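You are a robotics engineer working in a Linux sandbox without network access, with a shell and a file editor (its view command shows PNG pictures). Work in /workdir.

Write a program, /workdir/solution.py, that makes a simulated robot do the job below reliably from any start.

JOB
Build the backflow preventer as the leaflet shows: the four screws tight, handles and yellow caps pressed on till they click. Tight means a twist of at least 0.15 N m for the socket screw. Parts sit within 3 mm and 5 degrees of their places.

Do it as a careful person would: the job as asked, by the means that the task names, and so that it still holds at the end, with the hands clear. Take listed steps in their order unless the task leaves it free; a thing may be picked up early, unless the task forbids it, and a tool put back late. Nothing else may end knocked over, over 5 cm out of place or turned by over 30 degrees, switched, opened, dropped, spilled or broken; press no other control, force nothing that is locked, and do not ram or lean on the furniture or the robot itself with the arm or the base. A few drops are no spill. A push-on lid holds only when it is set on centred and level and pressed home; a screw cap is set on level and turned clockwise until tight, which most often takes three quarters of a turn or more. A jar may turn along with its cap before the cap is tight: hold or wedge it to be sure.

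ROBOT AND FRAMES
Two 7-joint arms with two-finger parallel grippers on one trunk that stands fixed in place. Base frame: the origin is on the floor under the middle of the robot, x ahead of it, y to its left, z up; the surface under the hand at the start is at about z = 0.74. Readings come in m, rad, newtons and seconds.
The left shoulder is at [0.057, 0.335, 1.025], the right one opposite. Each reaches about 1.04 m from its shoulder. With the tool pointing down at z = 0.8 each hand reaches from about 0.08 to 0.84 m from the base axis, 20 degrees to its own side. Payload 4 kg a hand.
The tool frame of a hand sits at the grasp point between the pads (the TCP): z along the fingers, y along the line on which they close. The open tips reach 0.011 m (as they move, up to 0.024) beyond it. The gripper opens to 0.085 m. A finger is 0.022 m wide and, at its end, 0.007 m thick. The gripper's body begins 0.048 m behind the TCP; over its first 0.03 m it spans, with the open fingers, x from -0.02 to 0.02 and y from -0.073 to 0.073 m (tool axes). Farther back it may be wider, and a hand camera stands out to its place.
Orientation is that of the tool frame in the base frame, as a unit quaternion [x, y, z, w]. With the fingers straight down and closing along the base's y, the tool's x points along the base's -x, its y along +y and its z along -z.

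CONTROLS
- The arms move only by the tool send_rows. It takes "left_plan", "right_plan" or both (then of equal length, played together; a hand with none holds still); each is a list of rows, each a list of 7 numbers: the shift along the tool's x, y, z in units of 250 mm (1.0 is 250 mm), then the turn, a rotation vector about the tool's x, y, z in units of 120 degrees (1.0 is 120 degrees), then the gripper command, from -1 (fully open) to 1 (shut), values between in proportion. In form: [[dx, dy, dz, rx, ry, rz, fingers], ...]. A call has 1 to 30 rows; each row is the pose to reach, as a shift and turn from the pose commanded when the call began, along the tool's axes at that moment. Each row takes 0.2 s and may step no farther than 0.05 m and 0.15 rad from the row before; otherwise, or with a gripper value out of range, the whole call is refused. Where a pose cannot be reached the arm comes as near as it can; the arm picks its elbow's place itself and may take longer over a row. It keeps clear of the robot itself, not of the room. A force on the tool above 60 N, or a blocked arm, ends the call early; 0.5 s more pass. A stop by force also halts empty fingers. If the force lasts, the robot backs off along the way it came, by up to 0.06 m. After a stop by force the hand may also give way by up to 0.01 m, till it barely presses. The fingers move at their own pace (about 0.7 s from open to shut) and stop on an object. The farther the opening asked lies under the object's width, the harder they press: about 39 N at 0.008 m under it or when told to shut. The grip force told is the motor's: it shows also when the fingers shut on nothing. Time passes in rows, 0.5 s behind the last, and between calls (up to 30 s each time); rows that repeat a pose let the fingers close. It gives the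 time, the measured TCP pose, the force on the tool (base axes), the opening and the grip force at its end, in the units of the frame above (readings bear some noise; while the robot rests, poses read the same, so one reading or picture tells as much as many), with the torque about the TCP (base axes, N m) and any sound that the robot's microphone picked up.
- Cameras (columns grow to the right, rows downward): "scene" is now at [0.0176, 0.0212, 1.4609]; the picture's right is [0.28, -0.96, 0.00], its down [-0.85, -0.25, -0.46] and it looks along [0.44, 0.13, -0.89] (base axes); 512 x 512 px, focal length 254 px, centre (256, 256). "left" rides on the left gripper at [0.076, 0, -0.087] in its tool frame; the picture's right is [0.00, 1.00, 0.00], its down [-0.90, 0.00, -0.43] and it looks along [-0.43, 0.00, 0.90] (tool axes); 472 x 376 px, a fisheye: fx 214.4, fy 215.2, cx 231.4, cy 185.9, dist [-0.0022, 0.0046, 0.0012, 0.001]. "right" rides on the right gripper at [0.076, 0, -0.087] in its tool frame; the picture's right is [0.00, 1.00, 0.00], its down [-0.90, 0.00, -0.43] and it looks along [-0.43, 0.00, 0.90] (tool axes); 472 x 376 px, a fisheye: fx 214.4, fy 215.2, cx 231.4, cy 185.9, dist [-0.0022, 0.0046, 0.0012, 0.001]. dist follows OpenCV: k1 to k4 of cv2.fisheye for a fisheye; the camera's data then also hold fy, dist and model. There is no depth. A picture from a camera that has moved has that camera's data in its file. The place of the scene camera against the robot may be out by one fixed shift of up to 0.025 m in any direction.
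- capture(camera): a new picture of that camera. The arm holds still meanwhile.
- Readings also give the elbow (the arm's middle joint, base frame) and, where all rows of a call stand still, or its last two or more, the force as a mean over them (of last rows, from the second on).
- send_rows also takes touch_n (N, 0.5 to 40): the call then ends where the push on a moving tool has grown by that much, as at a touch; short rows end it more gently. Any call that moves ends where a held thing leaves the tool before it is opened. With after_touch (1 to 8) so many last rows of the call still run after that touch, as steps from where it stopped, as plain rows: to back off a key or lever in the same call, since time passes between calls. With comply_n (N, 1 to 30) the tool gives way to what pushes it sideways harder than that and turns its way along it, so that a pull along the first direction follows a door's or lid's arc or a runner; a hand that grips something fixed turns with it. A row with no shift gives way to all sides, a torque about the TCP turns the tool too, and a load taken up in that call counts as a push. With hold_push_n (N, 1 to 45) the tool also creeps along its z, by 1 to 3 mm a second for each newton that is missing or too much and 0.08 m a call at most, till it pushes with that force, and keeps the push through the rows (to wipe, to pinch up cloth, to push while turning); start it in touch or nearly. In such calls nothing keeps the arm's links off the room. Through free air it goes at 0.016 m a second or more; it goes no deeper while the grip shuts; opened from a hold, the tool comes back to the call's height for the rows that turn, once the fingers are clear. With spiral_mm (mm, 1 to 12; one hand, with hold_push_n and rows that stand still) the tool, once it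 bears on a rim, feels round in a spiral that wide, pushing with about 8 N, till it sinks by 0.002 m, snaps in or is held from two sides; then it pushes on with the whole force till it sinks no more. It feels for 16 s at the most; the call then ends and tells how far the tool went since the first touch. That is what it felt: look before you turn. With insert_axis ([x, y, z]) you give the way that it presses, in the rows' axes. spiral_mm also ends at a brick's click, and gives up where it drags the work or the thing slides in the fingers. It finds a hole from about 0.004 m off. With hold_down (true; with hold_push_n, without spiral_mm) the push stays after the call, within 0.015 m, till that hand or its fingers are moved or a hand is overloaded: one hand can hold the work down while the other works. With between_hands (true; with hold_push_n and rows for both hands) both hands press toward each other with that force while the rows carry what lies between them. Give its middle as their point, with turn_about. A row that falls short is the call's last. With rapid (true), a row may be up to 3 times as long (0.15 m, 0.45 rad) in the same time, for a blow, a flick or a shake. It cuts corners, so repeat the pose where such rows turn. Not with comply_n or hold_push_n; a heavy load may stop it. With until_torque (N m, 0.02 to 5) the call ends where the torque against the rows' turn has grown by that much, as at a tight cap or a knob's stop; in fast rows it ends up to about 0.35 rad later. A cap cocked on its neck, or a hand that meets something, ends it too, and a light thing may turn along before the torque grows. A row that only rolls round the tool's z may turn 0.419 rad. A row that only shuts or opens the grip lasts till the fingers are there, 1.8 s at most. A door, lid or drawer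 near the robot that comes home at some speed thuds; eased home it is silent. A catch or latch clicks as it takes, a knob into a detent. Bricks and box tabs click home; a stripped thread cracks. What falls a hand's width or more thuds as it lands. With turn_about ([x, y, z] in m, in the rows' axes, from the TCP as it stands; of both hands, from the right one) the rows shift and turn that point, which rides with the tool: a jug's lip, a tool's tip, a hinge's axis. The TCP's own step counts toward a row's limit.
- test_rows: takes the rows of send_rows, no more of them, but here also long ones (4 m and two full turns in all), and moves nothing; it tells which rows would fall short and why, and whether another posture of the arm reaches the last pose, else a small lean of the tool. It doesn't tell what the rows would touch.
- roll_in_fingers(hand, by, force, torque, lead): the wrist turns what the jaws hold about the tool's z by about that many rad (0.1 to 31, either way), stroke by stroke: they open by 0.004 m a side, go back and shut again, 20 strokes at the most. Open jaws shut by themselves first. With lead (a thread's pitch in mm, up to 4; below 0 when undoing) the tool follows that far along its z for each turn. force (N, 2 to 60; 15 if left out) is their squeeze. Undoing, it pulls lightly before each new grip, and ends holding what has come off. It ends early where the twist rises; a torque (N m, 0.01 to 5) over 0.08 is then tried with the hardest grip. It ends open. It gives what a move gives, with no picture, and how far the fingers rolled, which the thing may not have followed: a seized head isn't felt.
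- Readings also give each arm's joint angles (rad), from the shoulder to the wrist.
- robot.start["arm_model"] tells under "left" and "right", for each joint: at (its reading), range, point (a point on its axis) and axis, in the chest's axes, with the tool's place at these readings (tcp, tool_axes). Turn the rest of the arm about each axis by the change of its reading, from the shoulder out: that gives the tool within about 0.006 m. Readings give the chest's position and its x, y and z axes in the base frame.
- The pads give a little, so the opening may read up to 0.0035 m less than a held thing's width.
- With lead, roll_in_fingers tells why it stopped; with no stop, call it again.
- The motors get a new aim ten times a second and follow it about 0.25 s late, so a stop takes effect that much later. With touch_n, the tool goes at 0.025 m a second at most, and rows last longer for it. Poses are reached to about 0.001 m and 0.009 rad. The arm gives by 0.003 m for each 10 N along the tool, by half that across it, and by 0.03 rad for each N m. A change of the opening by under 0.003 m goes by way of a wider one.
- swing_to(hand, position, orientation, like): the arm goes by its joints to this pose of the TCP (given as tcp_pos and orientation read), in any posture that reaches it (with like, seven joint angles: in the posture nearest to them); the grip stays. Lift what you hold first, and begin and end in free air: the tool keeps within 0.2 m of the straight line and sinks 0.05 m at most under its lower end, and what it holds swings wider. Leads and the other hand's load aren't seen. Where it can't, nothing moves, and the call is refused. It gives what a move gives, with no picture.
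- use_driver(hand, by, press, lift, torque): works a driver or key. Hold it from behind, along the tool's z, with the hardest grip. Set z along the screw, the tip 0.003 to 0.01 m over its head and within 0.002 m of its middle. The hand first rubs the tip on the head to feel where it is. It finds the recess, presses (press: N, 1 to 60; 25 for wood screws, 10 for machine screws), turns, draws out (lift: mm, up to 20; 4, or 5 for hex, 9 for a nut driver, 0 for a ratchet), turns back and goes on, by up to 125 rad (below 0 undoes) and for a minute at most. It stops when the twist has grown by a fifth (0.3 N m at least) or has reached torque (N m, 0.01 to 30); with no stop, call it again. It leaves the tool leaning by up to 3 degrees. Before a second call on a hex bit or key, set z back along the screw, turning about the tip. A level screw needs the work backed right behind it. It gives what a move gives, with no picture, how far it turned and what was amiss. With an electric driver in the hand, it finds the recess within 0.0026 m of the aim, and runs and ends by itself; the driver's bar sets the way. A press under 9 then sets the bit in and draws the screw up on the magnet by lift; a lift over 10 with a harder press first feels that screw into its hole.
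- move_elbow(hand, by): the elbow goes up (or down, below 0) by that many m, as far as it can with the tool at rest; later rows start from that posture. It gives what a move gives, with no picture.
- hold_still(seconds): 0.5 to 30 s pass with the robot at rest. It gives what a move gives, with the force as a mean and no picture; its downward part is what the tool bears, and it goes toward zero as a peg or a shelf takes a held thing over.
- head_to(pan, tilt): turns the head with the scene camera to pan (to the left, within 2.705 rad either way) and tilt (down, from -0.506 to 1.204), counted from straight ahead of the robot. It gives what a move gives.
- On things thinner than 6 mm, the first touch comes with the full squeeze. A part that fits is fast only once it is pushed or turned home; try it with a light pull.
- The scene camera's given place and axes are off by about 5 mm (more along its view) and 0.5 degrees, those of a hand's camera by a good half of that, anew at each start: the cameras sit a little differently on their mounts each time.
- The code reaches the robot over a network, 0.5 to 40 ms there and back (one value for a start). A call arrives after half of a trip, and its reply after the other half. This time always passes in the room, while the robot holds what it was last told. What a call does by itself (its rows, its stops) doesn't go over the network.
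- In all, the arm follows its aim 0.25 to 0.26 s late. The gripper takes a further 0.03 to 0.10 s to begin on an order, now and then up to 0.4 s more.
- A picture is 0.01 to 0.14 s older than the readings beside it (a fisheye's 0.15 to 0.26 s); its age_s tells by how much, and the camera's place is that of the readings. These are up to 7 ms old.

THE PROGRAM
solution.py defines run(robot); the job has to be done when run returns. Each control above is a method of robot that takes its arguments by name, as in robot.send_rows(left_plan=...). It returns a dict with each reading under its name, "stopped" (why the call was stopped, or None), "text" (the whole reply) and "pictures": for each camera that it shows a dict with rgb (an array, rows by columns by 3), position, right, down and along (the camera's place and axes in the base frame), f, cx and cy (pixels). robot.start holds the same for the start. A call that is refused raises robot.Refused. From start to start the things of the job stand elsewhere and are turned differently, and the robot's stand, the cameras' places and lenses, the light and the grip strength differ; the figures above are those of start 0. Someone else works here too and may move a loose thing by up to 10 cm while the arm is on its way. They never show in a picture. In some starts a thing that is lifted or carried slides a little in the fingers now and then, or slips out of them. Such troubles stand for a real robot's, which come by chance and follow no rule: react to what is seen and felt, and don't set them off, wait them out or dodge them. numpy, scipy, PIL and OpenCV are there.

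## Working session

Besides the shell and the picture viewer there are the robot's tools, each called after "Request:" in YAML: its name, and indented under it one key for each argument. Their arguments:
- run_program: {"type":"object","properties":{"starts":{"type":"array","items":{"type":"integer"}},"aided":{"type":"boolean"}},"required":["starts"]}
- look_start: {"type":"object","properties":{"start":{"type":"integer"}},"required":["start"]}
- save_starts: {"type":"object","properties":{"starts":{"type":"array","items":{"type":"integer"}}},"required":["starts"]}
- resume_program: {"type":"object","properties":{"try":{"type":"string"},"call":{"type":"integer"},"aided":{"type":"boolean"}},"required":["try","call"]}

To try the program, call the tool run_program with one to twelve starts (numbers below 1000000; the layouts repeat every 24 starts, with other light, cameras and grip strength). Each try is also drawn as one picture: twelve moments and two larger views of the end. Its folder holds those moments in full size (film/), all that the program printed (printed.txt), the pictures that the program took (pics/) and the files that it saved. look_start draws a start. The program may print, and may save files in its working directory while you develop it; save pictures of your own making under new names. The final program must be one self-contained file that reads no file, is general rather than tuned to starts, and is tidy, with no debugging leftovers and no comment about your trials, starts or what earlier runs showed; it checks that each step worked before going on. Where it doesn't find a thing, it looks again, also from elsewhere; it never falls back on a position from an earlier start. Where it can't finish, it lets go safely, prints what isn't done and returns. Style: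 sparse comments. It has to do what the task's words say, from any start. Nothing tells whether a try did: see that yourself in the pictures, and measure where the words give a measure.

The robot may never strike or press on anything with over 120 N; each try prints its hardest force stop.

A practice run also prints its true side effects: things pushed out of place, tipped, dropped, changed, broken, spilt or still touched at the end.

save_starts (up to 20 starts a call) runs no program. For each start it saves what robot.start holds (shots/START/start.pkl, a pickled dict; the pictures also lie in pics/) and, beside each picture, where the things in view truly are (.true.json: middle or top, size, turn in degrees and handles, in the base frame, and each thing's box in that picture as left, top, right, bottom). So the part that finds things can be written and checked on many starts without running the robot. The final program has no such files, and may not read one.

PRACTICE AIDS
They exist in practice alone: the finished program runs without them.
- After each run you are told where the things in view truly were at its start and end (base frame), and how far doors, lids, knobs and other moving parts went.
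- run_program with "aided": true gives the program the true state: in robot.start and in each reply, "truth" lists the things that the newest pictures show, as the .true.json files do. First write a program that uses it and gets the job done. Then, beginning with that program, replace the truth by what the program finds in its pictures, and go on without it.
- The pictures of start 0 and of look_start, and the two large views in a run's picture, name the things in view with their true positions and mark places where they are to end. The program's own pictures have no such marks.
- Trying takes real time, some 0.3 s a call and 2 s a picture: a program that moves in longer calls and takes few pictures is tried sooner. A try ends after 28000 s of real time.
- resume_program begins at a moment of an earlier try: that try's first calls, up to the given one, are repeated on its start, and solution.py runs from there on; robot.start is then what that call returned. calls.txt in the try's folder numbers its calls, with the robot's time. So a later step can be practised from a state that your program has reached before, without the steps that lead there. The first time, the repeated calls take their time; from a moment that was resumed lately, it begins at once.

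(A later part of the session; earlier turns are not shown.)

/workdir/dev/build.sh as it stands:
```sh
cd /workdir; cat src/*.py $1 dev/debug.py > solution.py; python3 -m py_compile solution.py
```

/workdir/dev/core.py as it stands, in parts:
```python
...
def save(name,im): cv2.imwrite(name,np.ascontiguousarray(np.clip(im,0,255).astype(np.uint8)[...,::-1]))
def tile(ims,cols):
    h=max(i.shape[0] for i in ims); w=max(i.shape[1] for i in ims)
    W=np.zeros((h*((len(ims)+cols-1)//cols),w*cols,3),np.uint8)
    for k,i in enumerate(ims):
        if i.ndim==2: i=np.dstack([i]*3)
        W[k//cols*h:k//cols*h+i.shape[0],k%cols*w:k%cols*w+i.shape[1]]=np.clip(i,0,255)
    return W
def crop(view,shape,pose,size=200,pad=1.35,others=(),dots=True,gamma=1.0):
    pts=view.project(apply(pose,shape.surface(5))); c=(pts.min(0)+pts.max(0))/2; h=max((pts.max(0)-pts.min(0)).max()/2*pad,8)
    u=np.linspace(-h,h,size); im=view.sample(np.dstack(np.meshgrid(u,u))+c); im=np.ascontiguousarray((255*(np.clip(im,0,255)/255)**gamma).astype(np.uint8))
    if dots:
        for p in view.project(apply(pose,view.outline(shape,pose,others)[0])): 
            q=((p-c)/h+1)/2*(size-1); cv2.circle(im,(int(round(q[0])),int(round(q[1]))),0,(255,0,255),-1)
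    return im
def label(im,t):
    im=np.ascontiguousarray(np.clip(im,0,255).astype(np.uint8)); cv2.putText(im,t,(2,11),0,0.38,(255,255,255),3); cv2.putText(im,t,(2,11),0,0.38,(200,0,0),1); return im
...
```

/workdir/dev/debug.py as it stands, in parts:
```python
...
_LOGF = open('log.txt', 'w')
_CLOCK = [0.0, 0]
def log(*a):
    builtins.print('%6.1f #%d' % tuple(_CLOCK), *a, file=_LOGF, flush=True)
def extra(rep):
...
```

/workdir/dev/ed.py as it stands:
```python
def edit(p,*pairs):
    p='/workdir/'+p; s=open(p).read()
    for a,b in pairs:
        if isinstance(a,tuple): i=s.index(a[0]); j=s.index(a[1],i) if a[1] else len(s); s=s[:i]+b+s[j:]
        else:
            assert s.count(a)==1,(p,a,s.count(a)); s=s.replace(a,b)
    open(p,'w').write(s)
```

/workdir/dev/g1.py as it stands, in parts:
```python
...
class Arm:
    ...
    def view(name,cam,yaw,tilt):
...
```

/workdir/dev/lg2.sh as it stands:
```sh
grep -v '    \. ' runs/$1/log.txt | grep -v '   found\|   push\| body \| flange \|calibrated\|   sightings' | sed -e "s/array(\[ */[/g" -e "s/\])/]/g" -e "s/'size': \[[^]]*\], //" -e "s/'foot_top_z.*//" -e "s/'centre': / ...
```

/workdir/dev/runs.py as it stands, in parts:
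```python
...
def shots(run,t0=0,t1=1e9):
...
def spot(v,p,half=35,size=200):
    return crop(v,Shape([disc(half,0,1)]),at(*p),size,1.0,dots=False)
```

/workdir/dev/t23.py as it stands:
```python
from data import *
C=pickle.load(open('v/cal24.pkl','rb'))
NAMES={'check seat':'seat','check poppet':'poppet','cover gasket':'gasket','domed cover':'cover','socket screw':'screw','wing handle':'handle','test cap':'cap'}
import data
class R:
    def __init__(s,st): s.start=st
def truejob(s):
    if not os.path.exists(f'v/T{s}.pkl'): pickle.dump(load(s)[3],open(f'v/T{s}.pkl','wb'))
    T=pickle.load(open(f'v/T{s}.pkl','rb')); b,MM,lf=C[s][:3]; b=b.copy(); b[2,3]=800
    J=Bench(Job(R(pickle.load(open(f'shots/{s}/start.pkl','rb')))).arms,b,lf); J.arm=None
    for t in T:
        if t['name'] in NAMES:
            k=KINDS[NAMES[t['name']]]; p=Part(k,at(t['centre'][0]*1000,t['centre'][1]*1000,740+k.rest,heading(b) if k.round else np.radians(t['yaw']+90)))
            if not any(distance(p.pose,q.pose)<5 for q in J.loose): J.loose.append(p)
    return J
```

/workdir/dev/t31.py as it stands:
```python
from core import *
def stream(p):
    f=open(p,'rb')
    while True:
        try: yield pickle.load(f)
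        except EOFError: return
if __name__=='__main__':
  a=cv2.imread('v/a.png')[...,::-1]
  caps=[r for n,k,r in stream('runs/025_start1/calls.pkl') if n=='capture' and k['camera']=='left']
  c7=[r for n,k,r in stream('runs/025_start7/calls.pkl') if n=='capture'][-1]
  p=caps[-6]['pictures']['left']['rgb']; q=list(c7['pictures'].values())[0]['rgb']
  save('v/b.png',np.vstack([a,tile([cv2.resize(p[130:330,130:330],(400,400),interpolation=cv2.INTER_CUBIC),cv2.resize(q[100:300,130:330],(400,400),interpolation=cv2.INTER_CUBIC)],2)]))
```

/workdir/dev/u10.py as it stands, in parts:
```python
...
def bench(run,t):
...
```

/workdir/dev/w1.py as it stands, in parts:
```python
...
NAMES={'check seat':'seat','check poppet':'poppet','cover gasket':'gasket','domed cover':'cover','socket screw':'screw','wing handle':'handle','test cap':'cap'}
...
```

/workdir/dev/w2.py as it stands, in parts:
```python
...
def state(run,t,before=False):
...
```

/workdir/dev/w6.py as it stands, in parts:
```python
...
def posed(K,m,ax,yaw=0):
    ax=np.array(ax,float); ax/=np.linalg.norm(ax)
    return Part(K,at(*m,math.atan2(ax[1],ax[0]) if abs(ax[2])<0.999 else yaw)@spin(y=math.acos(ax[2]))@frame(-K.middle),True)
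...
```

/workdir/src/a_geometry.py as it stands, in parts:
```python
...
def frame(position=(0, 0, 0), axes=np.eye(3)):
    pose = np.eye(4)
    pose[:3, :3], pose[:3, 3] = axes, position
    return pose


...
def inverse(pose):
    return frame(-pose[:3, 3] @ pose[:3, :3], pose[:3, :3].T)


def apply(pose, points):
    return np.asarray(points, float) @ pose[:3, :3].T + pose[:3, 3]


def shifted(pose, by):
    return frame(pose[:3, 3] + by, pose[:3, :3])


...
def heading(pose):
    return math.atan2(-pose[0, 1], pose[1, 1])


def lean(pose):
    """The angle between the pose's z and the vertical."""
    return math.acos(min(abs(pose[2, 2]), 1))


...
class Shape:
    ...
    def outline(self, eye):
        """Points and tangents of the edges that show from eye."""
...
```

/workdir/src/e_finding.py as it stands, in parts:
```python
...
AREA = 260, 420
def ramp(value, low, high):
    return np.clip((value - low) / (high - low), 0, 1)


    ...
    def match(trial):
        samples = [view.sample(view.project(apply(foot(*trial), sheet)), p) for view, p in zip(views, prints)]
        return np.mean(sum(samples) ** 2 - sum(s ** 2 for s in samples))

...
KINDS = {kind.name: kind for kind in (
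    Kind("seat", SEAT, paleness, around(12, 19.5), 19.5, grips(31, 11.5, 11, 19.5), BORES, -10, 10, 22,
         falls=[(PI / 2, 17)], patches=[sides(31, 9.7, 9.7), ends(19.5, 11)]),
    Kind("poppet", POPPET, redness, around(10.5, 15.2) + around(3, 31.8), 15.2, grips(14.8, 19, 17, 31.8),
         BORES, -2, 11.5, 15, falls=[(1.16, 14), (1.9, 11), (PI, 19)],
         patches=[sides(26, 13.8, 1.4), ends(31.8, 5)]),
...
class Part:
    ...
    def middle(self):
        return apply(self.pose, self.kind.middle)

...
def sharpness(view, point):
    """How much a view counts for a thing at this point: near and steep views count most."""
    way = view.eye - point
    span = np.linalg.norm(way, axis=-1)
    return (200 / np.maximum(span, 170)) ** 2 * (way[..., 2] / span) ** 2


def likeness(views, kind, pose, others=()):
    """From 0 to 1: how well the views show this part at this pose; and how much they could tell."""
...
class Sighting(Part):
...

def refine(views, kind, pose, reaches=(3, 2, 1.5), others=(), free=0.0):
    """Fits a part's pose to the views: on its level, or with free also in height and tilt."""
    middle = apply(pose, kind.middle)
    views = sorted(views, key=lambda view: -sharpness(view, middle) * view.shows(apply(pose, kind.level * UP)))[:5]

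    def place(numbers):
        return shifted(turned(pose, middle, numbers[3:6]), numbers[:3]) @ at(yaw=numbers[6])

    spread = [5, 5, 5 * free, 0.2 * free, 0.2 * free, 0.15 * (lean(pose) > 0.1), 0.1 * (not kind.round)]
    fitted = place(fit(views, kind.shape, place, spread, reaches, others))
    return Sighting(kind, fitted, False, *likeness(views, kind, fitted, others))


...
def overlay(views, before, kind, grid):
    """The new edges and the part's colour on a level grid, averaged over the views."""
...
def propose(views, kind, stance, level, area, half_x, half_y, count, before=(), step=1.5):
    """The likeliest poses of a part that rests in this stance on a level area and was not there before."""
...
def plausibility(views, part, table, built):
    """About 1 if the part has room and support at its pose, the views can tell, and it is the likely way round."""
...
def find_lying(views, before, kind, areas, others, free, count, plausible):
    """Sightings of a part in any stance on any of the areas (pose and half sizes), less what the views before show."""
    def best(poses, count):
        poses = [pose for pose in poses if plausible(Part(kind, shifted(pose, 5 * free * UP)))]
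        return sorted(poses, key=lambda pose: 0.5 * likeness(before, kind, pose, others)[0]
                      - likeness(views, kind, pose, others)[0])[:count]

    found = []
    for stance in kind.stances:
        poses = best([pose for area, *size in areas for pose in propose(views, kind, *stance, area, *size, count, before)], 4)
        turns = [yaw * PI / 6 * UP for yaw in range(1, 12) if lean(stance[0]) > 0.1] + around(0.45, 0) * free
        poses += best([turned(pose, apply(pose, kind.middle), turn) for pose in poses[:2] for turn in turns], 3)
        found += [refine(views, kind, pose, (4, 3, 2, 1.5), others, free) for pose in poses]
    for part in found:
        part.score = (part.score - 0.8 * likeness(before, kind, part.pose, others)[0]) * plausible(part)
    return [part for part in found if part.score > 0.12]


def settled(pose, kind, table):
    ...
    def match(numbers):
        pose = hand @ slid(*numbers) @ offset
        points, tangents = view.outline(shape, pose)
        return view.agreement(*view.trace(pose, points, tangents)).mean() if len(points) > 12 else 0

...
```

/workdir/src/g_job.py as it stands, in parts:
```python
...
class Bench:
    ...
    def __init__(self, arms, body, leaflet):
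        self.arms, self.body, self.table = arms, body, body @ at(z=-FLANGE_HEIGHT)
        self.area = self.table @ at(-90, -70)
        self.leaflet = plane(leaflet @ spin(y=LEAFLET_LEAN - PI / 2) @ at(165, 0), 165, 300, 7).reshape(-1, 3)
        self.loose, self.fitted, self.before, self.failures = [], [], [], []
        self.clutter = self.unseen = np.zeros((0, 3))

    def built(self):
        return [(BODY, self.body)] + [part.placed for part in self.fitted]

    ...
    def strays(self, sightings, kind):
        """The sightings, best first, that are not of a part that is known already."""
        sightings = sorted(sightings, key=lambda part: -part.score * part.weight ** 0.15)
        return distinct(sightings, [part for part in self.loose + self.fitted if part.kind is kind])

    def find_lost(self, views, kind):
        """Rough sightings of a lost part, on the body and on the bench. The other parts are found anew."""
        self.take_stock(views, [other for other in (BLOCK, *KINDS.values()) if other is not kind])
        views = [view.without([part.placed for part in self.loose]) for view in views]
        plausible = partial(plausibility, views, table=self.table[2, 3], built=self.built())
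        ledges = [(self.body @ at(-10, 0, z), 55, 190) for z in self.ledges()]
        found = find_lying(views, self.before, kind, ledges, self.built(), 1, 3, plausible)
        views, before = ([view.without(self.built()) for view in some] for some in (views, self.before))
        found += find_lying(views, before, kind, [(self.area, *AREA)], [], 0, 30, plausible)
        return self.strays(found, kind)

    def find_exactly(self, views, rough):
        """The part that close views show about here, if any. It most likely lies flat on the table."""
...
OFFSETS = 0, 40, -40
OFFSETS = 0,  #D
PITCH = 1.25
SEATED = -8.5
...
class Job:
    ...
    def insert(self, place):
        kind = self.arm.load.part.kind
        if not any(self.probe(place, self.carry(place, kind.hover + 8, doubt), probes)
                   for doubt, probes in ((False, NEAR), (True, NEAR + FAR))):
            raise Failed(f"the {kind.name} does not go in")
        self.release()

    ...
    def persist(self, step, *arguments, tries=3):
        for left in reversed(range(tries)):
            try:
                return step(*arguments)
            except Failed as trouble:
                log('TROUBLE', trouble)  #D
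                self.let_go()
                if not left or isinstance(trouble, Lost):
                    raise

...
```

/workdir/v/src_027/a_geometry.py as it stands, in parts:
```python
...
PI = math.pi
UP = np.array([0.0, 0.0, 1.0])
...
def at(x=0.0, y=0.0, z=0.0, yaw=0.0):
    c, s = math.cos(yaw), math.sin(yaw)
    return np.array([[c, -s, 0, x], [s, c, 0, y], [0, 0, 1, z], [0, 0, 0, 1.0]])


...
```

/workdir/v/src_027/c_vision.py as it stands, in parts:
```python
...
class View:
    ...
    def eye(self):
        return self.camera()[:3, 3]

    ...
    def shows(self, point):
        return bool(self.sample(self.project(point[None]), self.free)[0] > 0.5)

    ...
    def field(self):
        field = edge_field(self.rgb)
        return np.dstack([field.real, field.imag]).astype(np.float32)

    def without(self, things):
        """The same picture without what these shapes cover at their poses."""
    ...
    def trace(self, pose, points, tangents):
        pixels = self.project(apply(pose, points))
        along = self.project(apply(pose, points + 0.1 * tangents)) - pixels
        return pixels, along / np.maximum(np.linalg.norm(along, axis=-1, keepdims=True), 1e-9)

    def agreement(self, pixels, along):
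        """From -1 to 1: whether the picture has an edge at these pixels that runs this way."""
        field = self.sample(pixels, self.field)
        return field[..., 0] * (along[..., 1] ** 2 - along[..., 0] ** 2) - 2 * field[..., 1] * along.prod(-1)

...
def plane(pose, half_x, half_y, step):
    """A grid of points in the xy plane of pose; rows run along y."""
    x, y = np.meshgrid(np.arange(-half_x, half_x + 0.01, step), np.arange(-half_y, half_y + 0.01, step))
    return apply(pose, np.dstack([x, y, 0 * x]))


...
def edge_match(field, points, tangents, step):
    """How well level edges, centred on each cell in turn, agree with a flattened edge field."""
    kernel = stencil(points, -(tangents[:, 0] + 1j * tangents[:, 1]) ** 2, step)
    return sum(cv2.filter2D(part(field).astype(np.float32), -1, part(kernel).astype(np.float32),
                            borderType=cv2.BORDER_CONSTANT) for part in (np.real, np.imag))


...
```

```bash
cd /workdir && cat dev/runs.py dev/w1.py; grep -h "DROPPED\|SIGHTING" runs/027_start{7,10,11,5}/log.txt | cut -c1-120 | head -60
```

```text
from t31 import *
import re
def mounts(run):
    l=[x for x in open(f'/workdir/runs/{run}/log.txt') if 'calibrated' in x][0]
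    g=[np.array(a.split(),float) for a in re.findall(r'\[([^\]]*)\]',l)]; yaw=float(re.search(r'\] ([-0-9.]+) \[',l).group(1))
    b=at(*g[0][:2],800,np.radians(yaw)); return b,[m/[1,1,1,1e3,1e3,1e3] for m in g[1:]]
def shots(run,t0=0,t1=1e9):
    b,ms=mounts(run); M={}; last=None; out=[]; now=0
    for n,k,r in stream(f'/workdir/runs/{run}/calls.pkl'):
        if isinstance(r,str): continue
        now=r.get('time',now)
        if 'left_tcp_pos' in r: last=r
        if n=='capture' and k['camera']!='scene':
            sd=k['camera']
            if sd not in M: M[sd]=ms[len(M)]
            if t0<=now<=t1:
                P=frame(1000*np.array(last[sd+'_tcp_pos']),Rotation.from_quat(last[sd+'_orientation']).as_matrix())
                v=hand_view(r['pictures'][sd],P,1000*last[sd+'_finger_gap'],M[sd]); v.t=now; v.tool=P; v.side=sd; v.truth=r.get('truth',()); v.gap=1000*last[sd+'_finger_gap']; out.append(v)
    return b,out
def spot(v,p,half=35,size=200):
    return crop(v,Shape([disc(half,0,1)]),at(*p),size,1.0,dots=False)
# collect examine sets with truth from run 027
from runs import *
import ast
NAMES={'check seat':'seat','check poppet':'poppet','cover gasket':'gasket','domed cover':'cover','socket screw':'screw','wing handle':'handle','test cap':'cap'}
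def cases(run):
    b,V=shots(run); L=open(f'runs/{run}/log.txt').read().split('\n'); out=[]
    for l in L:
        m=re.match(r' *([0-9.]+) #\d+ EXAMINED (\w+) (\d) .*TRUE (.*)',l)
        if m:
            t=float(m.group(1)); n=int(m.group(3)); vs=[v for v in V if v.t<=t+0.06][-n-1:-1]
            out.append((run,t,m.group(2),vs,ast.literal_eval(m.group(4))))
    return b,out
if __name__=='__main__':
    ims=[]
    for s,t in ((2,183),(5,404),(4,229),(3,254),(1,447),(2,561),(1,229)):
        b,C=cases(f'027_start{s}'); c=min(C,key=lambda c:abs(c[1]-t))
        for v in c[3]: ims.append(label(spot(v,np.array(c[4]['centre'])*1000,16 if c[2]=='cap' else 30,170),f'{s} {c[2]} tilt {c[4]["tilt"]}'))
    save('w1.png',tile(ims,8))
 172.4 #82 DROPPED cover [506.43 214.14 843.9 ]
 202.2 #105 SIGHTING cover 0.30 [463.16 255.23 759.68] [ 0.04 -0.02  1.  ]
 351.1 #151 DROPPED screw [526.48 185.62 841.5 ]
 372.3 #172 SIGHTING screw 0.41 [617.19 197.46 800.73] [-0.11  0.1   0.99]
 432.9 #191 SIGHTING screw 0.35 [617.47  81.36 801.04] [-0.16  0.07  0.98]
 432.9 #191 SIGHTING screw 0.34 [442.36 287.29 746.04] [-0.02 -1.    0.05]
 475.5 #210 SIGHTING screw 0.41 [617.2   81.62 800.4 ] [-0.12  0.05  0.99]
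 536.8 #229 SIGHTING screw 0.41 [616.94 197.1  801.47] [-0.11  0.08  0.99]
 536.8 #229 SIGHTING screw 0.35 [573.42 198.03 803.43] [0.14 0.   0.99]
 605.4 #249 SIGHTING screw 0.39 [617.41 198.82 800.79] [-0.15  0.05  0.99]
 666.7 #268 SIGHTING screw 0.36 [617.33  81.61 800.47] [-0.13  0.    0.99]
 666.7 #268 SIGHTING screw 0.34 [573.2  197.81 804.  ] [0.15 0.03 0.99]
 702.1 #287 SIGHTING screw 0.42 [575.55 199.53 801.8 ] [-0.01 -0.02  1.  ]
 762.9 #306 SIGHTING screw 0.36 [618.64  84.67 804.07] [-0.28 -0.16  0.95]
 762.9 #306 SIGHTING screw 0.32 [616.73 203.27 803.98] [-0.14 -0.24  0.96]
 799.0 #317 DROPPED screw [496.5  159.85 825.  ]
 818.9 #337 SIGHTING screw 0.38 [617.76 196.48 801.15] [-0.15  0.15  0.98]
 880.1 #356 SIGHTING screw 0.34 [616.75  80.36 801.74] [-0.14  0.09  0.99]
 923.7 #376 SIGHTING screw 0.32 [616.43 175.86 814.17] [-0.04  0.99 -0.13]
 206.8 #100 DROPPED screw [248.47   5.58 787.1 ]
 235.3 #123 SIGHTING screw 0.65 [508.45  74.27 803.35] [ 0.95 -0.01  0.3 ]
 296.3 #143 SIGHTING screw 0.65 [508.93  36.07 802.36] [0.95 0.02 0.31]
 296.3 #143 SIGHTING screw 0.42 [519.56  99.38 805.15] [-0.33 -0.02  0.94]
 332.7 #163 SIGHTING screw 0.29 [463.7   81.95 851.29] [0.03 0.02 1.  ]
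 385.4 #180 SIGHTING screw 0.25 [473.24  -4.87 793.64] [-0.02  1.    0.01]
 385.4 #180 SIGHTING screw 0.25 [500.59 116.72 858.76] [-0.03 -0.1   0.99]
 421.0 #198 SIGHTING screw 0.74 [509.5   60.64 800.02] [0.97 0.02 0.25]
 485.2 #218 SIGHTING screw 0.66 [509.02  78.07 801.7 ] [ 0.96 -0.    0.29]
 485.2 #218 SIGHTING screw 0.64 [509.37  34.9  800.83] [0.97 0.02 0.26]
 528.4 #238 SIGHTING screw 0.42 [482.96  95.69 803.04] [-0.21  0.23  0.95]
 590.0 #258 SIGHTING screw 0.37 [481.88 -15.05 802.38] [-0.13 -0.1   0.99]
 590.0 #258 SIGHTING screw 0.36 [510.87 -18.37 805.13] [0.01 0.01 1.  ]
 626.2 #278 SIGHTING screw 0.77 [511.14  36.68 792.18] [-0.97  0.01 -0.23]
 689.1 #298 SIGHTING screw 0.52 [482.75 -15.8  796.21] [0.94 0.24 0.23]
 689.1 #298 SIGHTING screw 0.41 [473.9   99.69 803.58] [ 0.08 -0.07  0.99]
 222.6 #105 DROPPED screw [656.86 149.6  851.9 ]
 242.6 #125 SIGHTING screw 0.77 [711.95 146.49 785.88] [-0.97  0.   -0.22]
 300.1 #142 SIGHTING screw 0.54 [707.91 184.14 802.3 ] [ 0.97 -0.01  0.23]
 300.1 #142 SIGHTING screw 0.54 [722.8  172.69 792.49] [-0.13  0.96  0.23]
 335.8 #161 SIGHTING screw 0.75 [710.69 147.84 791.96] [-0.98  0.   -0.21]
 395.8 #179 SIGHTING screw 0.73 [708.6  183.08 800.4 ] [ 0.97 -0.    0.23]
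 395.8 #179 SIGHTING screw 0.47 [624.99 135.01 748.87] [-0.03  0.1  -0.99]
 431.1 #199 SIGHTING screw 0.74 [709.13 183.97 799.8 ] [0.97 0.   0.24]
 492.0 #217 SIGHTING screw 0.70 [711.98 146.14 788.28] [-0.98  0.02 -0.21]
 492.0 #217 SIGHTING screw 0.54 [704.86 216.21 758.81] [0.99 0.02 0.15]
 528.5 #236 SIGHTING screw 0.82 [710.88 144.12 789.29] [-0.98 -0.01 -0.22]
 585.8 #253 SIGHTING screw 0.48 [624.4  135.64 749.66] [-0.02  0.09 -1.  ]
 585.8 #253 SIGHTING screw 0.47 [707.49 183.22 803.18] [ 0.97 -0.    0.23]
 620.3 #272 SIGHTING screw 0.73 [716.11 144.26 769.67] [-0.97  0.02 -0.23]
 680.8 #290 SIGHTING screw 0.63 [708.45 184.51 801.2 ] [0.97 0.01 0.23]
 680.8 #290 SIGHTING screw 0.46 [624.32 135.49 749.13] [-0.01  0.08 -1.  ]
 138.6 #64 DROPPED handle [457.87 -56.33 838.5 ]
 165.1 #86 SIGHTING handle 0.63 [421.34 -88.32 749.33] [-0.01 -0.02  1.  ]
 312.2 #136 DROPPED cap [562.91 -96.11 840.  ]
 334.6 #157 SIGHTING cap 0.48 [438.33  30.55 744.15] [ 0.22 -0.35  0.91]
 404.4 #175 SIGHTING cap 0.24 [425.87  24.8  745.15] [0.95 0.3  0.1 ]
 404.4 #175 SIGHTING cap 0.18 [ 582.92 -172.82  792.08] [ 0.05 -0.27  0.96]
 444.3 #196 SIGHTING cap 0.44 [438.23  29.7  747.26] [ 0.1  -0.13  0.99]
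 514.2 #214 SIGHTING cap 0.22 [432.85  41.24 742.95] [ 0.4  -0.91  0.12]
 514.2 #214 SIGHTING cap 0.17 [ 583.12 -175.35  792.47] [ 1.    0.04 -0.05]
```

```bash
cd /workdir && export OMP_NUM_THREADS=1 OPENBLAS_NUM_THREADS=1 && cat > dev/w9.py <<'EOF'
# offline find_lost on the first sweep after each drop
from w2 import *
from w1 import NAMES
def drops(run):
    out=[]
    for l in open(f'runs/{run}/log.txt'):
        m=re.match(r' *([0-9.]+) #\d+ (?:DROPPED (\w+)|TROUBLE the (\w+) slipped)',l)
        if m: out.append((float(m.group(1)),m.group(2) or m.group(3)))
    return out
for s in sys.argv[1:]:
    s,*ts=s.split(':'); run=s if '_' in s else f'027_start{s}'
    for t,k in drops(run):
        if ts and not any(abs(t-float(x))<2 for x in ts): continue
        b,V=shots(run,t,t+40); V=V[:8]; B=state(run,t+1,True); K=KINDS[k]
        T={tuple(np.round(np.array(x['centre'])*1000)):x['tilt'] for v in V for x in v.truth if NAMES.get(x['name'])==k}
        T={c:a for c,a in T.items() if not any(np.linalg.norm(p.middle-c)<10 for p in B.loose+B.fitted if p.kind is K)}
        t0=time.time(); F=B.find_lost(V,K)
        print(run,t,k,'true',[(list(map(int,c)),a) for c,a in T.items()],'%.0fs'%(time.time()-t0))
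        for p in F[:3]: print('    %s %.2f/%.0f'%('*' if any(np.linalg.norm(p.middle-c)<20 for c in T) else ' ',p.score,p.weight),p.middle.round(),p.pose[:3,2],flush=True)
EOF
(timeout 560 python3 dev/w9.py 7 10 5 0 2 > /tmp/o1 2>&1 &) ; timeout 560 python3 dev/w9.py 11 4 1 3 6 8 9; sleep 15; cat /tmp/o1
```

```text
027_start11 222.6 screw true [([623, 123, 756], 0)] 108s
    * 0.46/158 [624. 123. 756.] [0. 0. 1.]
      0.39/99 [714. 198. 802.] [0.06 0.05 1.  ]
    * 0.29/260 [624. 135. 756.] [ 0. -0. -1.]
027_start4 141.9 cap true [([494, 86, 811], 30)] 106s
    * 0.73/157 [494.  87. 812.] [-0.05 -0.45  0.89]
      0.18/112 [ 309. -223.  747.] [-0.89  0.46  0.  ]
      0.14/263 [544. 201. 796.] [ 0.   -1.   -0.07]
027_start4 349.9 handle true [([471, -11, 749], 88)] 93s
    * 0.57/357 [470. -11. 748.] [1.   0.09 0.  ]
027_start1 142.6 seat true [([545, 111, 807], 87)] 114s
    * 0.48/413 [545. 112. 807.] [-0.12  0.99  0.03]
      0.18/116 [ 302. -276.  755.] [ 0.83 -0.56  0.  ]
027_start1 356.7 poppet true [([375, 92, 752], 109)] 95s
    * 0.61/258 [375.  93. 752.] [-0.78 -0.53 -0.32]
027_start7 172.4 cover true [([464, 252, 774], 0)] 74s
    * 0.29/938 [463. 255. 756.] [0. 0. 1.]
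027_start7 351.1 screw true [([525, 183, 756], 0)] 115s
      0.36/188 [442. 288. 745.] [ 0.01 -0.99  0.12]
      0.27/172 [615. 187. 817.] [-0.01  1.   -0.05]
    * 0.25/205 [525. 184. 756.] [0. 0. 1.]
027_start7 799.0 screw true [([525, 183, 756], 0), ([515, 151, 745], 83)] 123s
      0.35/187 [442. 288. 745.] [-0.   -0.99  0.12]
    * 0.29/206 [525. 184. 756.] [0. 0. 1.]
      0.30/175 [616. 187. 817.] [-0.08  1.   -0.06]
027_start10 206.8 screw true [([249, 5, 756], 0)] 126s
      0.32/127 [520.  99. 805.] [-0.33 -0.02  0.94]
      0.28/161 [517.  77. 814.] [-0.14  0.98  0.1 ]
      0.23/106 [477. 213. 841.] [ 0.01 -0.01  1.  ]
027_start5 138.6 handle true [([421, -88, 749], 0)] 85s
    * 0.72/282 [421. -88. 749.] [0. 0. 1.]
```

```bash
cd /workdir && export OMP_NUM_THREADS=1 OPENBLAS_NUM_THREADS=1 && cat /tmp/o1 | tail -8; bash dev/lg2.sh 027_start10 | grep "PLAN screw\|close look" | head; grep "found screw" runs/027_start10/log.txt | head -5;  grep "found screw" runs/027_start7/log.txt | head -5; cat > dev/w10.py <<'EOF'
from w2 import *
ims=[]
for run,t,p in (('027_start10',206.8,(249,5,756)),('027_start7',351.1,(525,183,756)),('027_start7',351.1,(442,288,745)),('027_start7',799,(515,151,745)),('027_start11',222.6,(624,125,756))):
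    b,V=shots(run,t,t+40)
    for v in V[:8]: ims.append(label(spot(v,np.array(p),35,150),f'{run[9:]} {v.shows(np.array(p,float))}'))
save('w1.png',tile(ims,8))
EOF
python3 dev/w10.py
```

```text
    * 0.29/206 [525. 184. 756.] [0. 0. 1.]
      0.30/175 [616. 187. 817.] [-0.08  1.   -0.06]
027_start10 206.8 screw true [([249, 5, 756], 0)] 126s
      0.32/127 [520.  99. 805.] [-0.33 -0.02  0.94]
      0.28/161 [517.  77. 814.] [-0.14  0.98  0.1 ]
      0.23/106 [477. 213. 841.] [ 0.01 -0.01  1.  ]
027_start5 138.6 handle true [([421, -88, 749], 0)] 85s
    * 0.72/282 [421. -88. 749.] [0. 0. 1.]
 131.9 close look 0.84 [ 0.03 -0.11] -0.0
 163.7 close look 0.31 [ 0.06 -0.8 ] -0.0
 187.1 PLAN screw right cost 0.4 tilt 0.00 w 13+14 [-245.89 -33.86 -60. ] -> [-18. -58. -1.] tilt 0.00
 199.5 close look 0.60 [-0.15 -0.14] 0.0
  95.0 #56    found screw 0.78 [ 560.06 -232.01  740.  ] 0
  95.0 #56    found screw 0.47 [248.92   6.16 740.  ] 0
  95.0 #56    found screw 0.47 [ 314.62 -108.28  740.  ] 0
  95.0 #56    found screw 0.35 [266.23 -36.17 740.  ] 0
 235.3 #123    found screw 0.78 [ 560.06 -232.01  740.  ] 0
  94.5 #56    found screw 0.59 [549.22  76.83 740.  ] -0
  94.5 #56    found screw 0.57 [495.42 160.76 740.  ] -0
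  94.5 #56    found screw 0.56 [526.73 185.69 740.  ] -0
  94.5 #56    found screw 0.50 [615.78 -97.76 740.  ] -0
 202.2 #105    found screw 0.52 [526.82 185.87 740.  ] -0
```

View /workdir/w1.png

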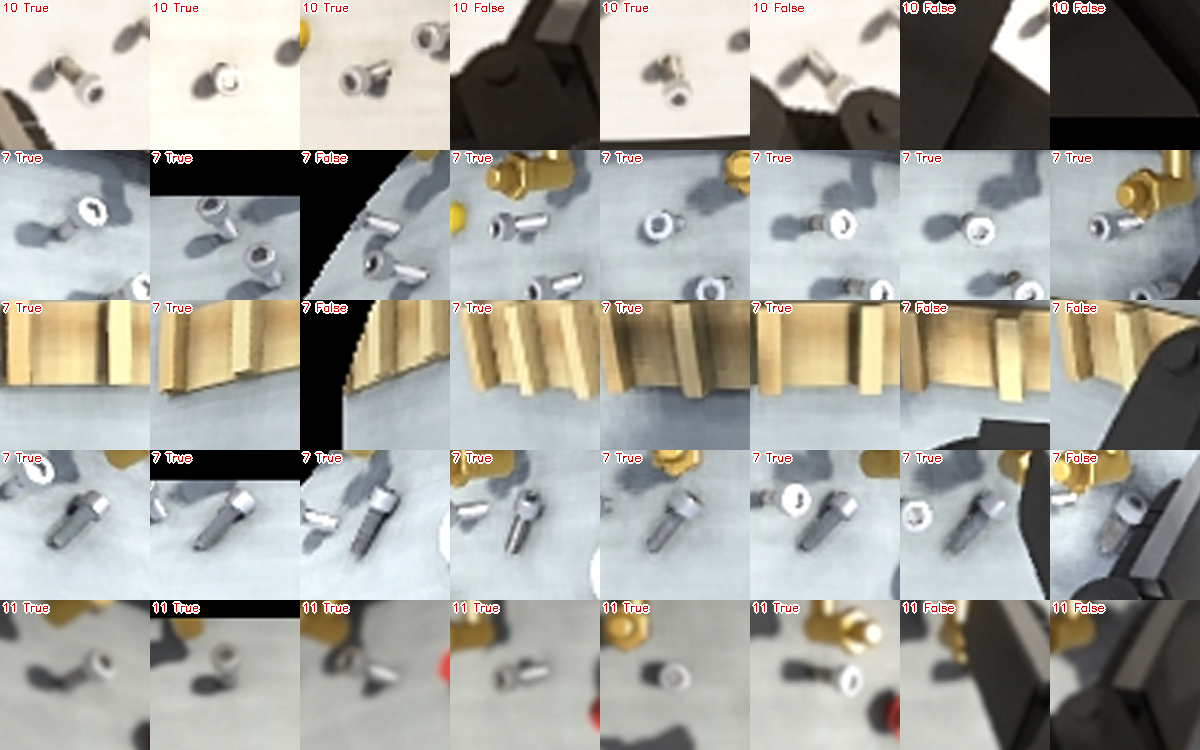

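```bash
cd /workdir && export OMP_NUM_THREADS=1 OPENBLAS_NUM_THREADS=1 && cat > /tmp/e.py <<'EOF'
import sys; sys.path.insert(0,'dev')
from ed import edit
edit('src/e_finding.py',
("""    def best(poses, count):
        poses = [pose for pose in poses if plausible(Part(kind, shifted(pose, 5 * free * UP)))]
        return sorted(poses, key=lambda pose: 0.5 * likeness(before, kind, pose, others)[0]
                      - likeness(views, kind, pose, others)[0])[:count]
""","""    def old(pose):
        return likeness([view for view in before if view.shows(apply(pose, kind.middle))], kind, pose, others)[0]

    def best(poses, count):
        poses = [pose for pose in poses if plausible(Part(kind, shifted(pose, 5 * free * UP)))]
        return sorted(poses, key=lambda pose: 0.5 * old(pose) - likeness(views, kind, pose, others)[0])[:count]
"""),
("(part.score - 0.8 * likeness(before, kind, part.pose, others)[0]) * plausible(part)","(part.score - 0.8 * old(part.pose)) * plausible(part)"))
edit('src/g_job.py',
("""        self.clutter = self.unseen = np.zeros((0, 3))
""","""        self.clutter = self.unseen = np.zeros((0, 3))
        self.mishap = self.area[:3, 3]
"""),
("""        return self.strays(found, kind)

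    def find_exactly""","""        for part in found:
            part.score *= 1 - 0.3 * ramp(math.hypot(*(part.middle - self.mishap)[:2]), 60, 220)
        return self.strays(found, kind)

    def find_exactly"""),
("""                log('TROUBLE', trouble)  #D
""","""                log('TROUBLE', trouble)  #D
                self.bench.mishap = self.arm.pose[:3, 3]
"""))
edit('dev/w9.py',("B=state(run,t+1,True); K=KINDS[k]","B=state(run,t+1,True); K=KINDS[k]; B.mishap=where(run,t)"),
("for s in sys.argv[1:]:\n","""def where(run,t):
    for l in open(f'runs/{run}/log.txt'):
        m=re.match(r' *([0-9.]+) #\\d+ +\\. send_rows .*?\\[(.*?)\\] gap',l)
        if m and float(m.group(1))<=t+0.01: p=np.array(m.group(2).split(),float)
    return p
for s in sys.argv[1:]:
"""))
EOF
python3 /tmp/e.py; cat > dev/w10.py <<'EOF'
from w2 import *
import cProfile,pstats
run,t='027_start7',799
b,V=shots(run,t,t+40); V=V[:8]; B=state(run,t+1,True); K=KINDS['screw']
from w6 import posed
p=posed(K,(515,151,745.6),(0.75,0.66,0.12))
views=[v.without([q.placed for q in B.loose]).without(B.built()) for v in V]; before=[v.without(B.built()) for v in B.before]
s=refine(views,K,p.pose,(4,3,2,1.5)); print(s.score,s.weight,s.middle,likeness([v for v in before if v.shows(s.middle)],K,s.pose),plausibility(views,s,740,B.built()))
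pr=cProfile.Profile(); pr.enable()
P=propose(views,K,*K.stances[1],B.area,*AREA,30,before)
pr.disable(); pstats.Stats(pr).sort_stats('cumtime').print_stats(8)
for i,q in enumerate(P):
    m=apply(q,K.middle)
    if np.linalg.norm(m-p.middle)<25: print(i,m,q[:3,2],likeness(views,K,q))
print(sorted([round(likeness(views,K,q)[0],2) for q in P])[::-1][:12])
EOF
python3 dev/w10.py 2>&1 | cut -c1-150
```

```text
0.006023939595943131 221.57288914023056 [517.23 149.56 745.6 ] (np.float64(0.03760996455348385), np.float64(241.7815860777324)) 1.0
         8698 function calls in 3.770 seconds

   Ordered by: cumulative time
   List reduced from 206 to 8 due to restriction <8>

   ncalls  tottime  percall  cumtime  percall filename:lineno(function)
        1    0.011    0.011    3.770    3.770 /workdir/src/e_finding.py:360(propose)
        1    0.045    0.045    2.023    2.023 /workdir/src/e_finding.py:349(overlay)
      108    1.515    0.014    1.515    0.014 {filter2D}
       36    0.002    0.000    1.072    0.030 /workdir/src/c_vision.py:138(edge_match)
       36    0.016    0.000    1.064    0.030 {built-in method builtins.sum}
      108    0.003    0.000    1.048    0.010 /workdir/src/c_vision.py:141(<genexpr>)
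        8    0.091    0.011    0.978    0.122 /workdir/src/e_finding.py:340(change)
       24    0.010    0.000    0.919    0.038 /workdir/src/c_vision.py:73(flatten)


38 [515.15 155.68 744.9 ] [-0.93  0.34  0.12] (np.float64(0.12516489861816268), np.float64(298.27509154539746))
39 [515.15 155.68 744.9 ] [ 0.93 -0.34  0.12] (np.float64(0.0686066567162105), np.float64(287.5684142158301))
[np.float64(0.3), np.float64(0.24), np.float64(0.2), np.float64(0.2), np.float64(0.19), np.float64(0.18), np.float64(0.17), np.float64(0.17), np.float
```

```bash
cd /workdir && export OMP_NUM_THREADS=1 OPENBLAS_NUM_THREADS=1 && cat > dev/w10.py <<'EOF'
from w2 import *
run,t='027_start7',799
b,V=shots(run,t,t+40); V=V[:8]; B=state(run,t+1,True); K=KINDS['screw']
from w6 import posed
views=[v.without([q.placed for q in B.loose]).without(B.built()) for v in V]; before=[v.without(B.built()) for v in B.before]
print([x for v in V[:1] for x in v.truth if x['name']=='socket screw'])
S=[refine(views,K,posed(K,(515,151,745.6),(math.cos(a),math.sin(a),0.12)).pose,(4,3,2,1.5)) for a in np.arange(18)*PI/9]
s=max(S,key=lambda s:s.score)
print(s.score,s.weight,s.middle,s.pose[:3,2],likeness([v for v in before if v.shows(s.middle)],K,s.pose),plausibility(views,s,740,B.built()))
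ims=[crop(v,K.shape,s.pose,200) for v in views]+[crop(v,K.shape,s.pose,200) for v in before]
grid=plane(at(515,151,746),40,40,1.5); f,c=overlay(views,before,K,grid); f2,_=overlay(views,(),K,grid)
ims+=[cv2.resize(np.abs(x).astype(np.float32)*255,(200,200)) for x in (f,f2,c)]
save('w1.png',tile(ims,8))
EOF
python3 dev/w10.py 2>&1 | cut -c1-450
```

```text
[{'name': 'socket screw', 'centre': [0.525, 0.183, 0.756], 'size': [0.013, 0.013, 0.033], 'yaw': 32.0, 'tilt': 0, 'foot_top_z': [0.74, 0.773]}, {'name': 'socket screw', 'centre': [0.515, 0.151, 0.745], 'size': [0.013, 0.013, 0.033], 'yaw': 41.0, 'tilt': 83, 'foot_top_z': [0.734, 0.757]}, {'name': 'socket screw', 'centre': [0.549, 0.077, 0.756], 'size': [0.013, 0.013, 0.033], 'yaw': -45.0, 'tilt': 0, 'foot_top_z': [0.74, 0.773]}]
0.39506817293994717 238.7639360725677 [515.54 151.93 745.6 ] [ 0.73 -0.67  0.12] (np.float64(0.00822256521014676), np.float64(259.6765167161197)) 1.0
```

View /workdir/w1.png

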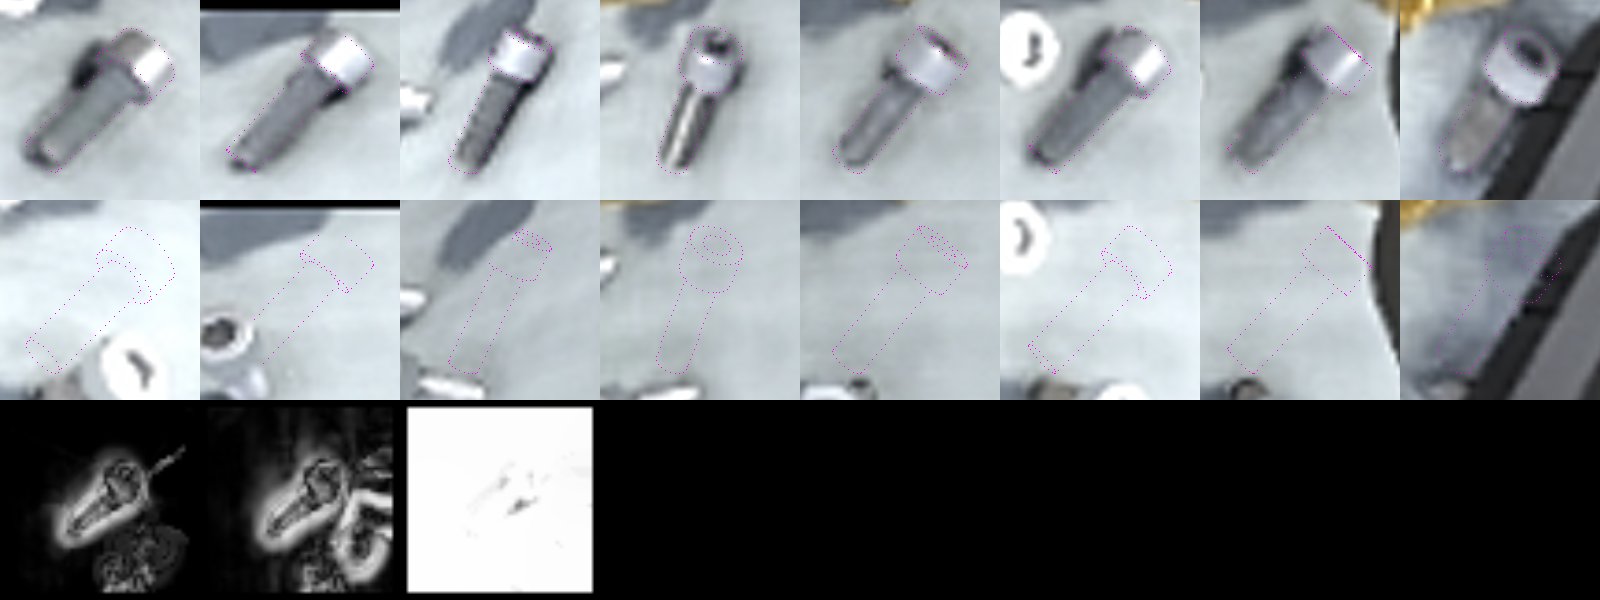

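```bash
cd /workdir && export OMP_NUM_THREADS=1 OPENBLAS_NUM_THREADS=1 && cat > dev/w10.py <<'EOF'
from w2 import *
run,t='027_start7',799
b,V=shots(run,t,t+40); V=V[:8]; B=state(run,t+1,True); K=kind=KINDS['screw']
views=[v.without([q.placed for q in B.loose]).without(B.built()) for v in V]; before=[v.without(B.built()) for v in B.before]
stance,level=K.stances[1]; step=1.5
grid=plane(B.area@at(z=level),*AREA,step); field,colour=overlay(views,before,K,grid)
d=np.linalg.norm(grid[...,:2]-(515.5,152),axis=-1)
points,tangents=kind.shape.outline(apply(inverse(stance),1e4*UP)); points,tangents=apply(stance,points),tangents@stance[:3,:3].T
print(len(points),np.abs(points[:,:2]).max(), np.mean(np.linalg.norm(tangents[:,:2],axis=1)**2))
ims=[]
for name,sel in (('all',np.ones(len(points),bool)),('sil',np.abs(points[:,2]-level)<3)):
  for bl in (0,1):
    f=ndimage.gaussian_filter(field.real,bl)+1j*ndimage.gaussian_filter(field.imag,bl)
    yaws=np.arange(0,2*PI,0.18)
    S=np.array([edge_match(f,apply(at(yaw=y),points[sel]),apply(at(yaw=y),tangents[sel]),step) for y in yaws]); best=S.max(0)
    peaks=np.argwhere((best==ndimage.maximum_filter(best,9))&(best>0.05)); pk=sorted(peaks,key=lambda c:-best[tuple(c)])
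    print(name,bl,sel.sum(),[(i,round(best[tuple(c)],2),grid[tuple(c)][:2].round(),round(np.degrees(heading(B.area)+yaws[S[:,c[0],c[1]].argmax()]))) for i,c in enumerate(pk) if d[tuple(c)]<15],[round(best[tuple(c)],2) for c in pk[:30:4]])
    ims.append(best*600)
save('w1.png',tile([np.abs(field)*255,ims[0],ims[2]],3))
EOF
python3 dev/w10.py 2>&1 | sed 's/np.float..//g' | cut -c1-450
```

```text
114 17.15810732822117 0.6667969923492978
all 0 114 [(21, (0.2), array([515., 156.]), 155), (49, (0.12), array([521., 139.]), 72)] [(0.34), (0.29), (0.27), (0.25), (0.23), (0.2), (0.16), (0.15)]
all 1 114 [(19, (0.17), array([515., 156.]), 155)] [(0.28), (0.25), (0.22), (0.2), (0.19), (0.16), (0.11), (0.11)]
sil 0 78 [(6, (0.26), array([515., 156.]), 155)] [(0.43), (0.35), (0.24), (0.21), (0.19), (0.18), (0.16), (0.15)]
sil 1 78 [(7, (0.22), array([517., 156.]), 155)] [(0.36), (0.3), (0.21), (0.17), (0.16), (0.12), (0.12), (0.1)]
```

View /workdir/w1.png

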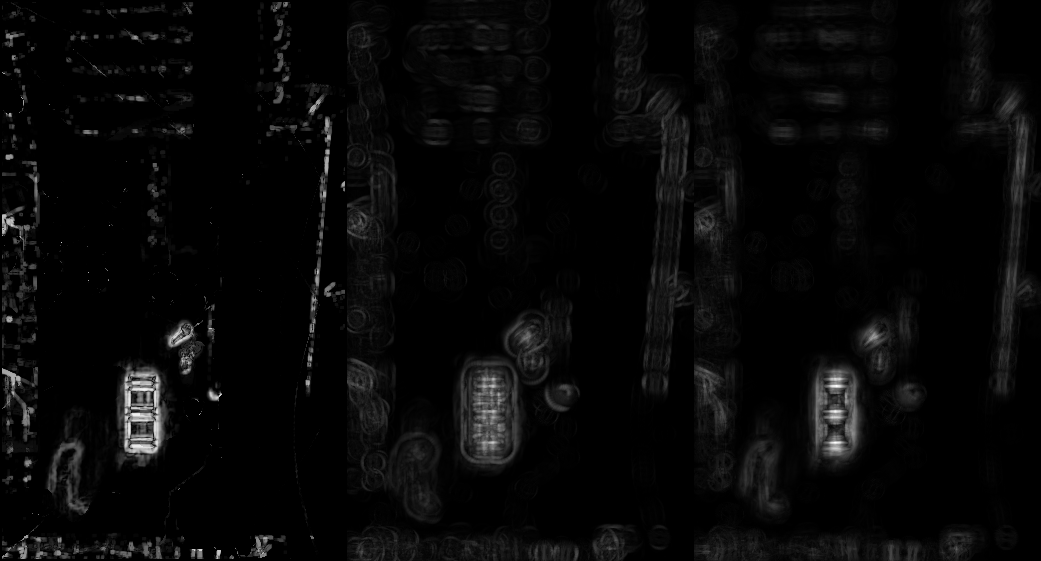

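```bash
cd /workdir && export OMP_NUM_THREADS=1 OPENBLAS_NUM_THREADS=1 && cat > /tmp/e.py <<'EOF'
import sys; sys.path.insert(0,'dev')
from ed import edit
edit('src/e_finding.py',
("""def refine(views, kind, pose, reaches=(3, 2, 1.5), others=(), free=0.0):
    \"\"\"Fits a part's pose to the views: on its level, or with free also in height and tilt.\"\"\"
    middle = apply(pose, kind.middle)
    views = sorted(views, key=lambda view: -sharpness(view, middle) * view.shows(apply(pose, kind.level * UP)))[:5]
""","""def clearest(views, kind, pose):
    middle, top = apply(pose, [kind.middle, kind.level * UP])
    return sorted(views, key=lambda view: -sharpness(view, middle) * view.shows(top))[:5]


def snapped(views, kind, pose, others):
    \"\"\"Of the poses near this one on its level, the one whose edges agree best with the views.\"\"\"
    middle, steps, merit = apply(pose, kind.middle), np.linspace(-4.5, 4.5, 7), 0
    trials = np.array([at(*middle + (x, y, 0), yaw) @ frame(-middle) @ pose
                       for x, y, yaw in product(steps, steps, (0, -0.2, 0.2, -0.4, 0.4))])
    axes = trials[:, :3, :3].transpose(0, 2, 1)
    for view in clearest(views, kind, pose):
        points, tangents = (values[::2] for values in view.outline(kind.shape, pose, others))
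        if len(points):
            edges = view.trace(np.eye(4), points @ axes + trials[:, None, :3, 3], tangents @ axes)
            merit = merit + sharpness(view, middle) * view.agreement(*edges).sum(1)
    return trials[np.argmax(merit)]


def refine(views, kind, pose, reaches=(3, 2, 1.5), others=(), free=0.0):
    \"\"\"Fits a part's pose to the views: on its level, or with free also in height and tilt.\"\"\"
    middle, views = apply(pose, kind.middle), clearest(views, kind, pose)
"""),
("""        poses = [pose for pose in poses if plausible(Part(kind, shifted(pose, 5 * free * UP)))]
""","""        poses = [snapped(views, kind, pose, others) if lean(pose) > 0.1 else pose
                 for pose in poses if plausible(Part(kind, shifted(pose, 5 * free * UP)))]
"""))
EOF
python3 /tmp/e.py; (timeout 570 python3 dev/w9.py 7:351:799 10 5:312 > /tmp/o1 2>&1 &) ; timeout 570 python3 dev/w9.py 11 0 2; sleep 5; cat /tmp/o1
```

```text
027_start11 222.6 screw true [([623, 123, 756], 0)] 135s
    * 0.46/158 [624. 123. 756.] [0. 0. 1.]
      0.38/99 [714. 198. 802.] [0.06 0.05 1.  ]
      0.29/319 [700. 139. 837.] [0.99 0.   0.16]
027_start0 269.0 seat true [([277, -5, 750], 0)] 88s
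    * 0.77/269 [277.  -5. 750.] [0. 0. 1.]
      0.11/195 [ 327. -168.  750.] [0. 0. 1.]
      0.11/134 [ 446. -189.  750.] [0. 0. 1.]
027_start0 426.1 poppet true [([234, -68, 752], 109), ([257, -44, 756], 0)] 99s
    * 0.59/193 [257. -44. 756.] [0. 0. 1.]
    * 0.47/209 [234. -68. 752.] [-0.8   0.5  -0.32]
027_start0 590.8 seat true [([531, -22, 16], 90)] 72s
      0.12/183 [ 334. -182.  750.] [0. 0. 1.]
027_start2 466.3 handle true [([640, 69, 749], 88)] 79s
    * 0.52/373 [640.  69. 748.] [-0.62 -0.79  0.  ]
    * 0.18/293 [653.  82. 748.] [-0.71 -0.7   0.  ]
027_start7 351.1 screw true [([525, 183, 756], 0)] 157s
    * 0.47/205 [525. 184. 756.] [0. 0. 1.]
      0.35/115 [577. 200. 802.] [-0.1   0.03  0.99]
      0.31/188 [442. 288. 745.] [ 0.01 -0.99  0.12]
027_start7 799.0 screw true [([525, 183, 756], 0), ([515, 151, 745], 83)] 131s
    * 0.51/206 [525. 184. 756.] [0. 0. 1.]
    * 0.39/243 [515. 152. 745.] [ 0.73 -0.67  0.12]
      0.30/187 [442. 288. 745.] [-0.   -0.99  0.12]
027_start10 206.8 screw true [([249, 5, 756], 0)] 122s
    * 0.40/149 [250.   5. 756.] [0. 0. 1.]
      0.21/245 [370. 172. 745.] [0.99 0.12 0.12]
      0.23/127 [520.  99. 805.] [-0.33 -0.02  0.94]
```

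```bash
cd /workdir && python3 - <<'EOF'
import sys; sys.path.insert(0,'dev')
from ed import edit
edit('src/g_job.py',("OFFSETS = 0,  #D\n",""))
edit('dev/debug.py',("    builtins.print('%6.1f #%d' % tuple(_CLOCK), *a, file=_LOGF, flush=True)","    builtins.print('%6.1f #%d' % tuple(_CLOCK), *a, *['@%d' % (time.time() - _T0)] * (a[0] in ('PLAN', 'SIGHTING', 'EXAMINED', 'TROUBLE', 'HEAD', 'KEY')), file=_LOGF, flush=True)"),
("_CLOCK = [0.0, 0]\n","_CLOCK = [0.0, 0]; _T0 = time.time()\n"))
EOF
bash dev/build.sh && python3 dev/undef.py 2>&1 | grep -v "unused local\|attr?" | head; cp -r src v/src_028
```

```text
UNDEF top 906 self
UNDEF top 906 points
UNDEF top 906 highest
unused global _
```

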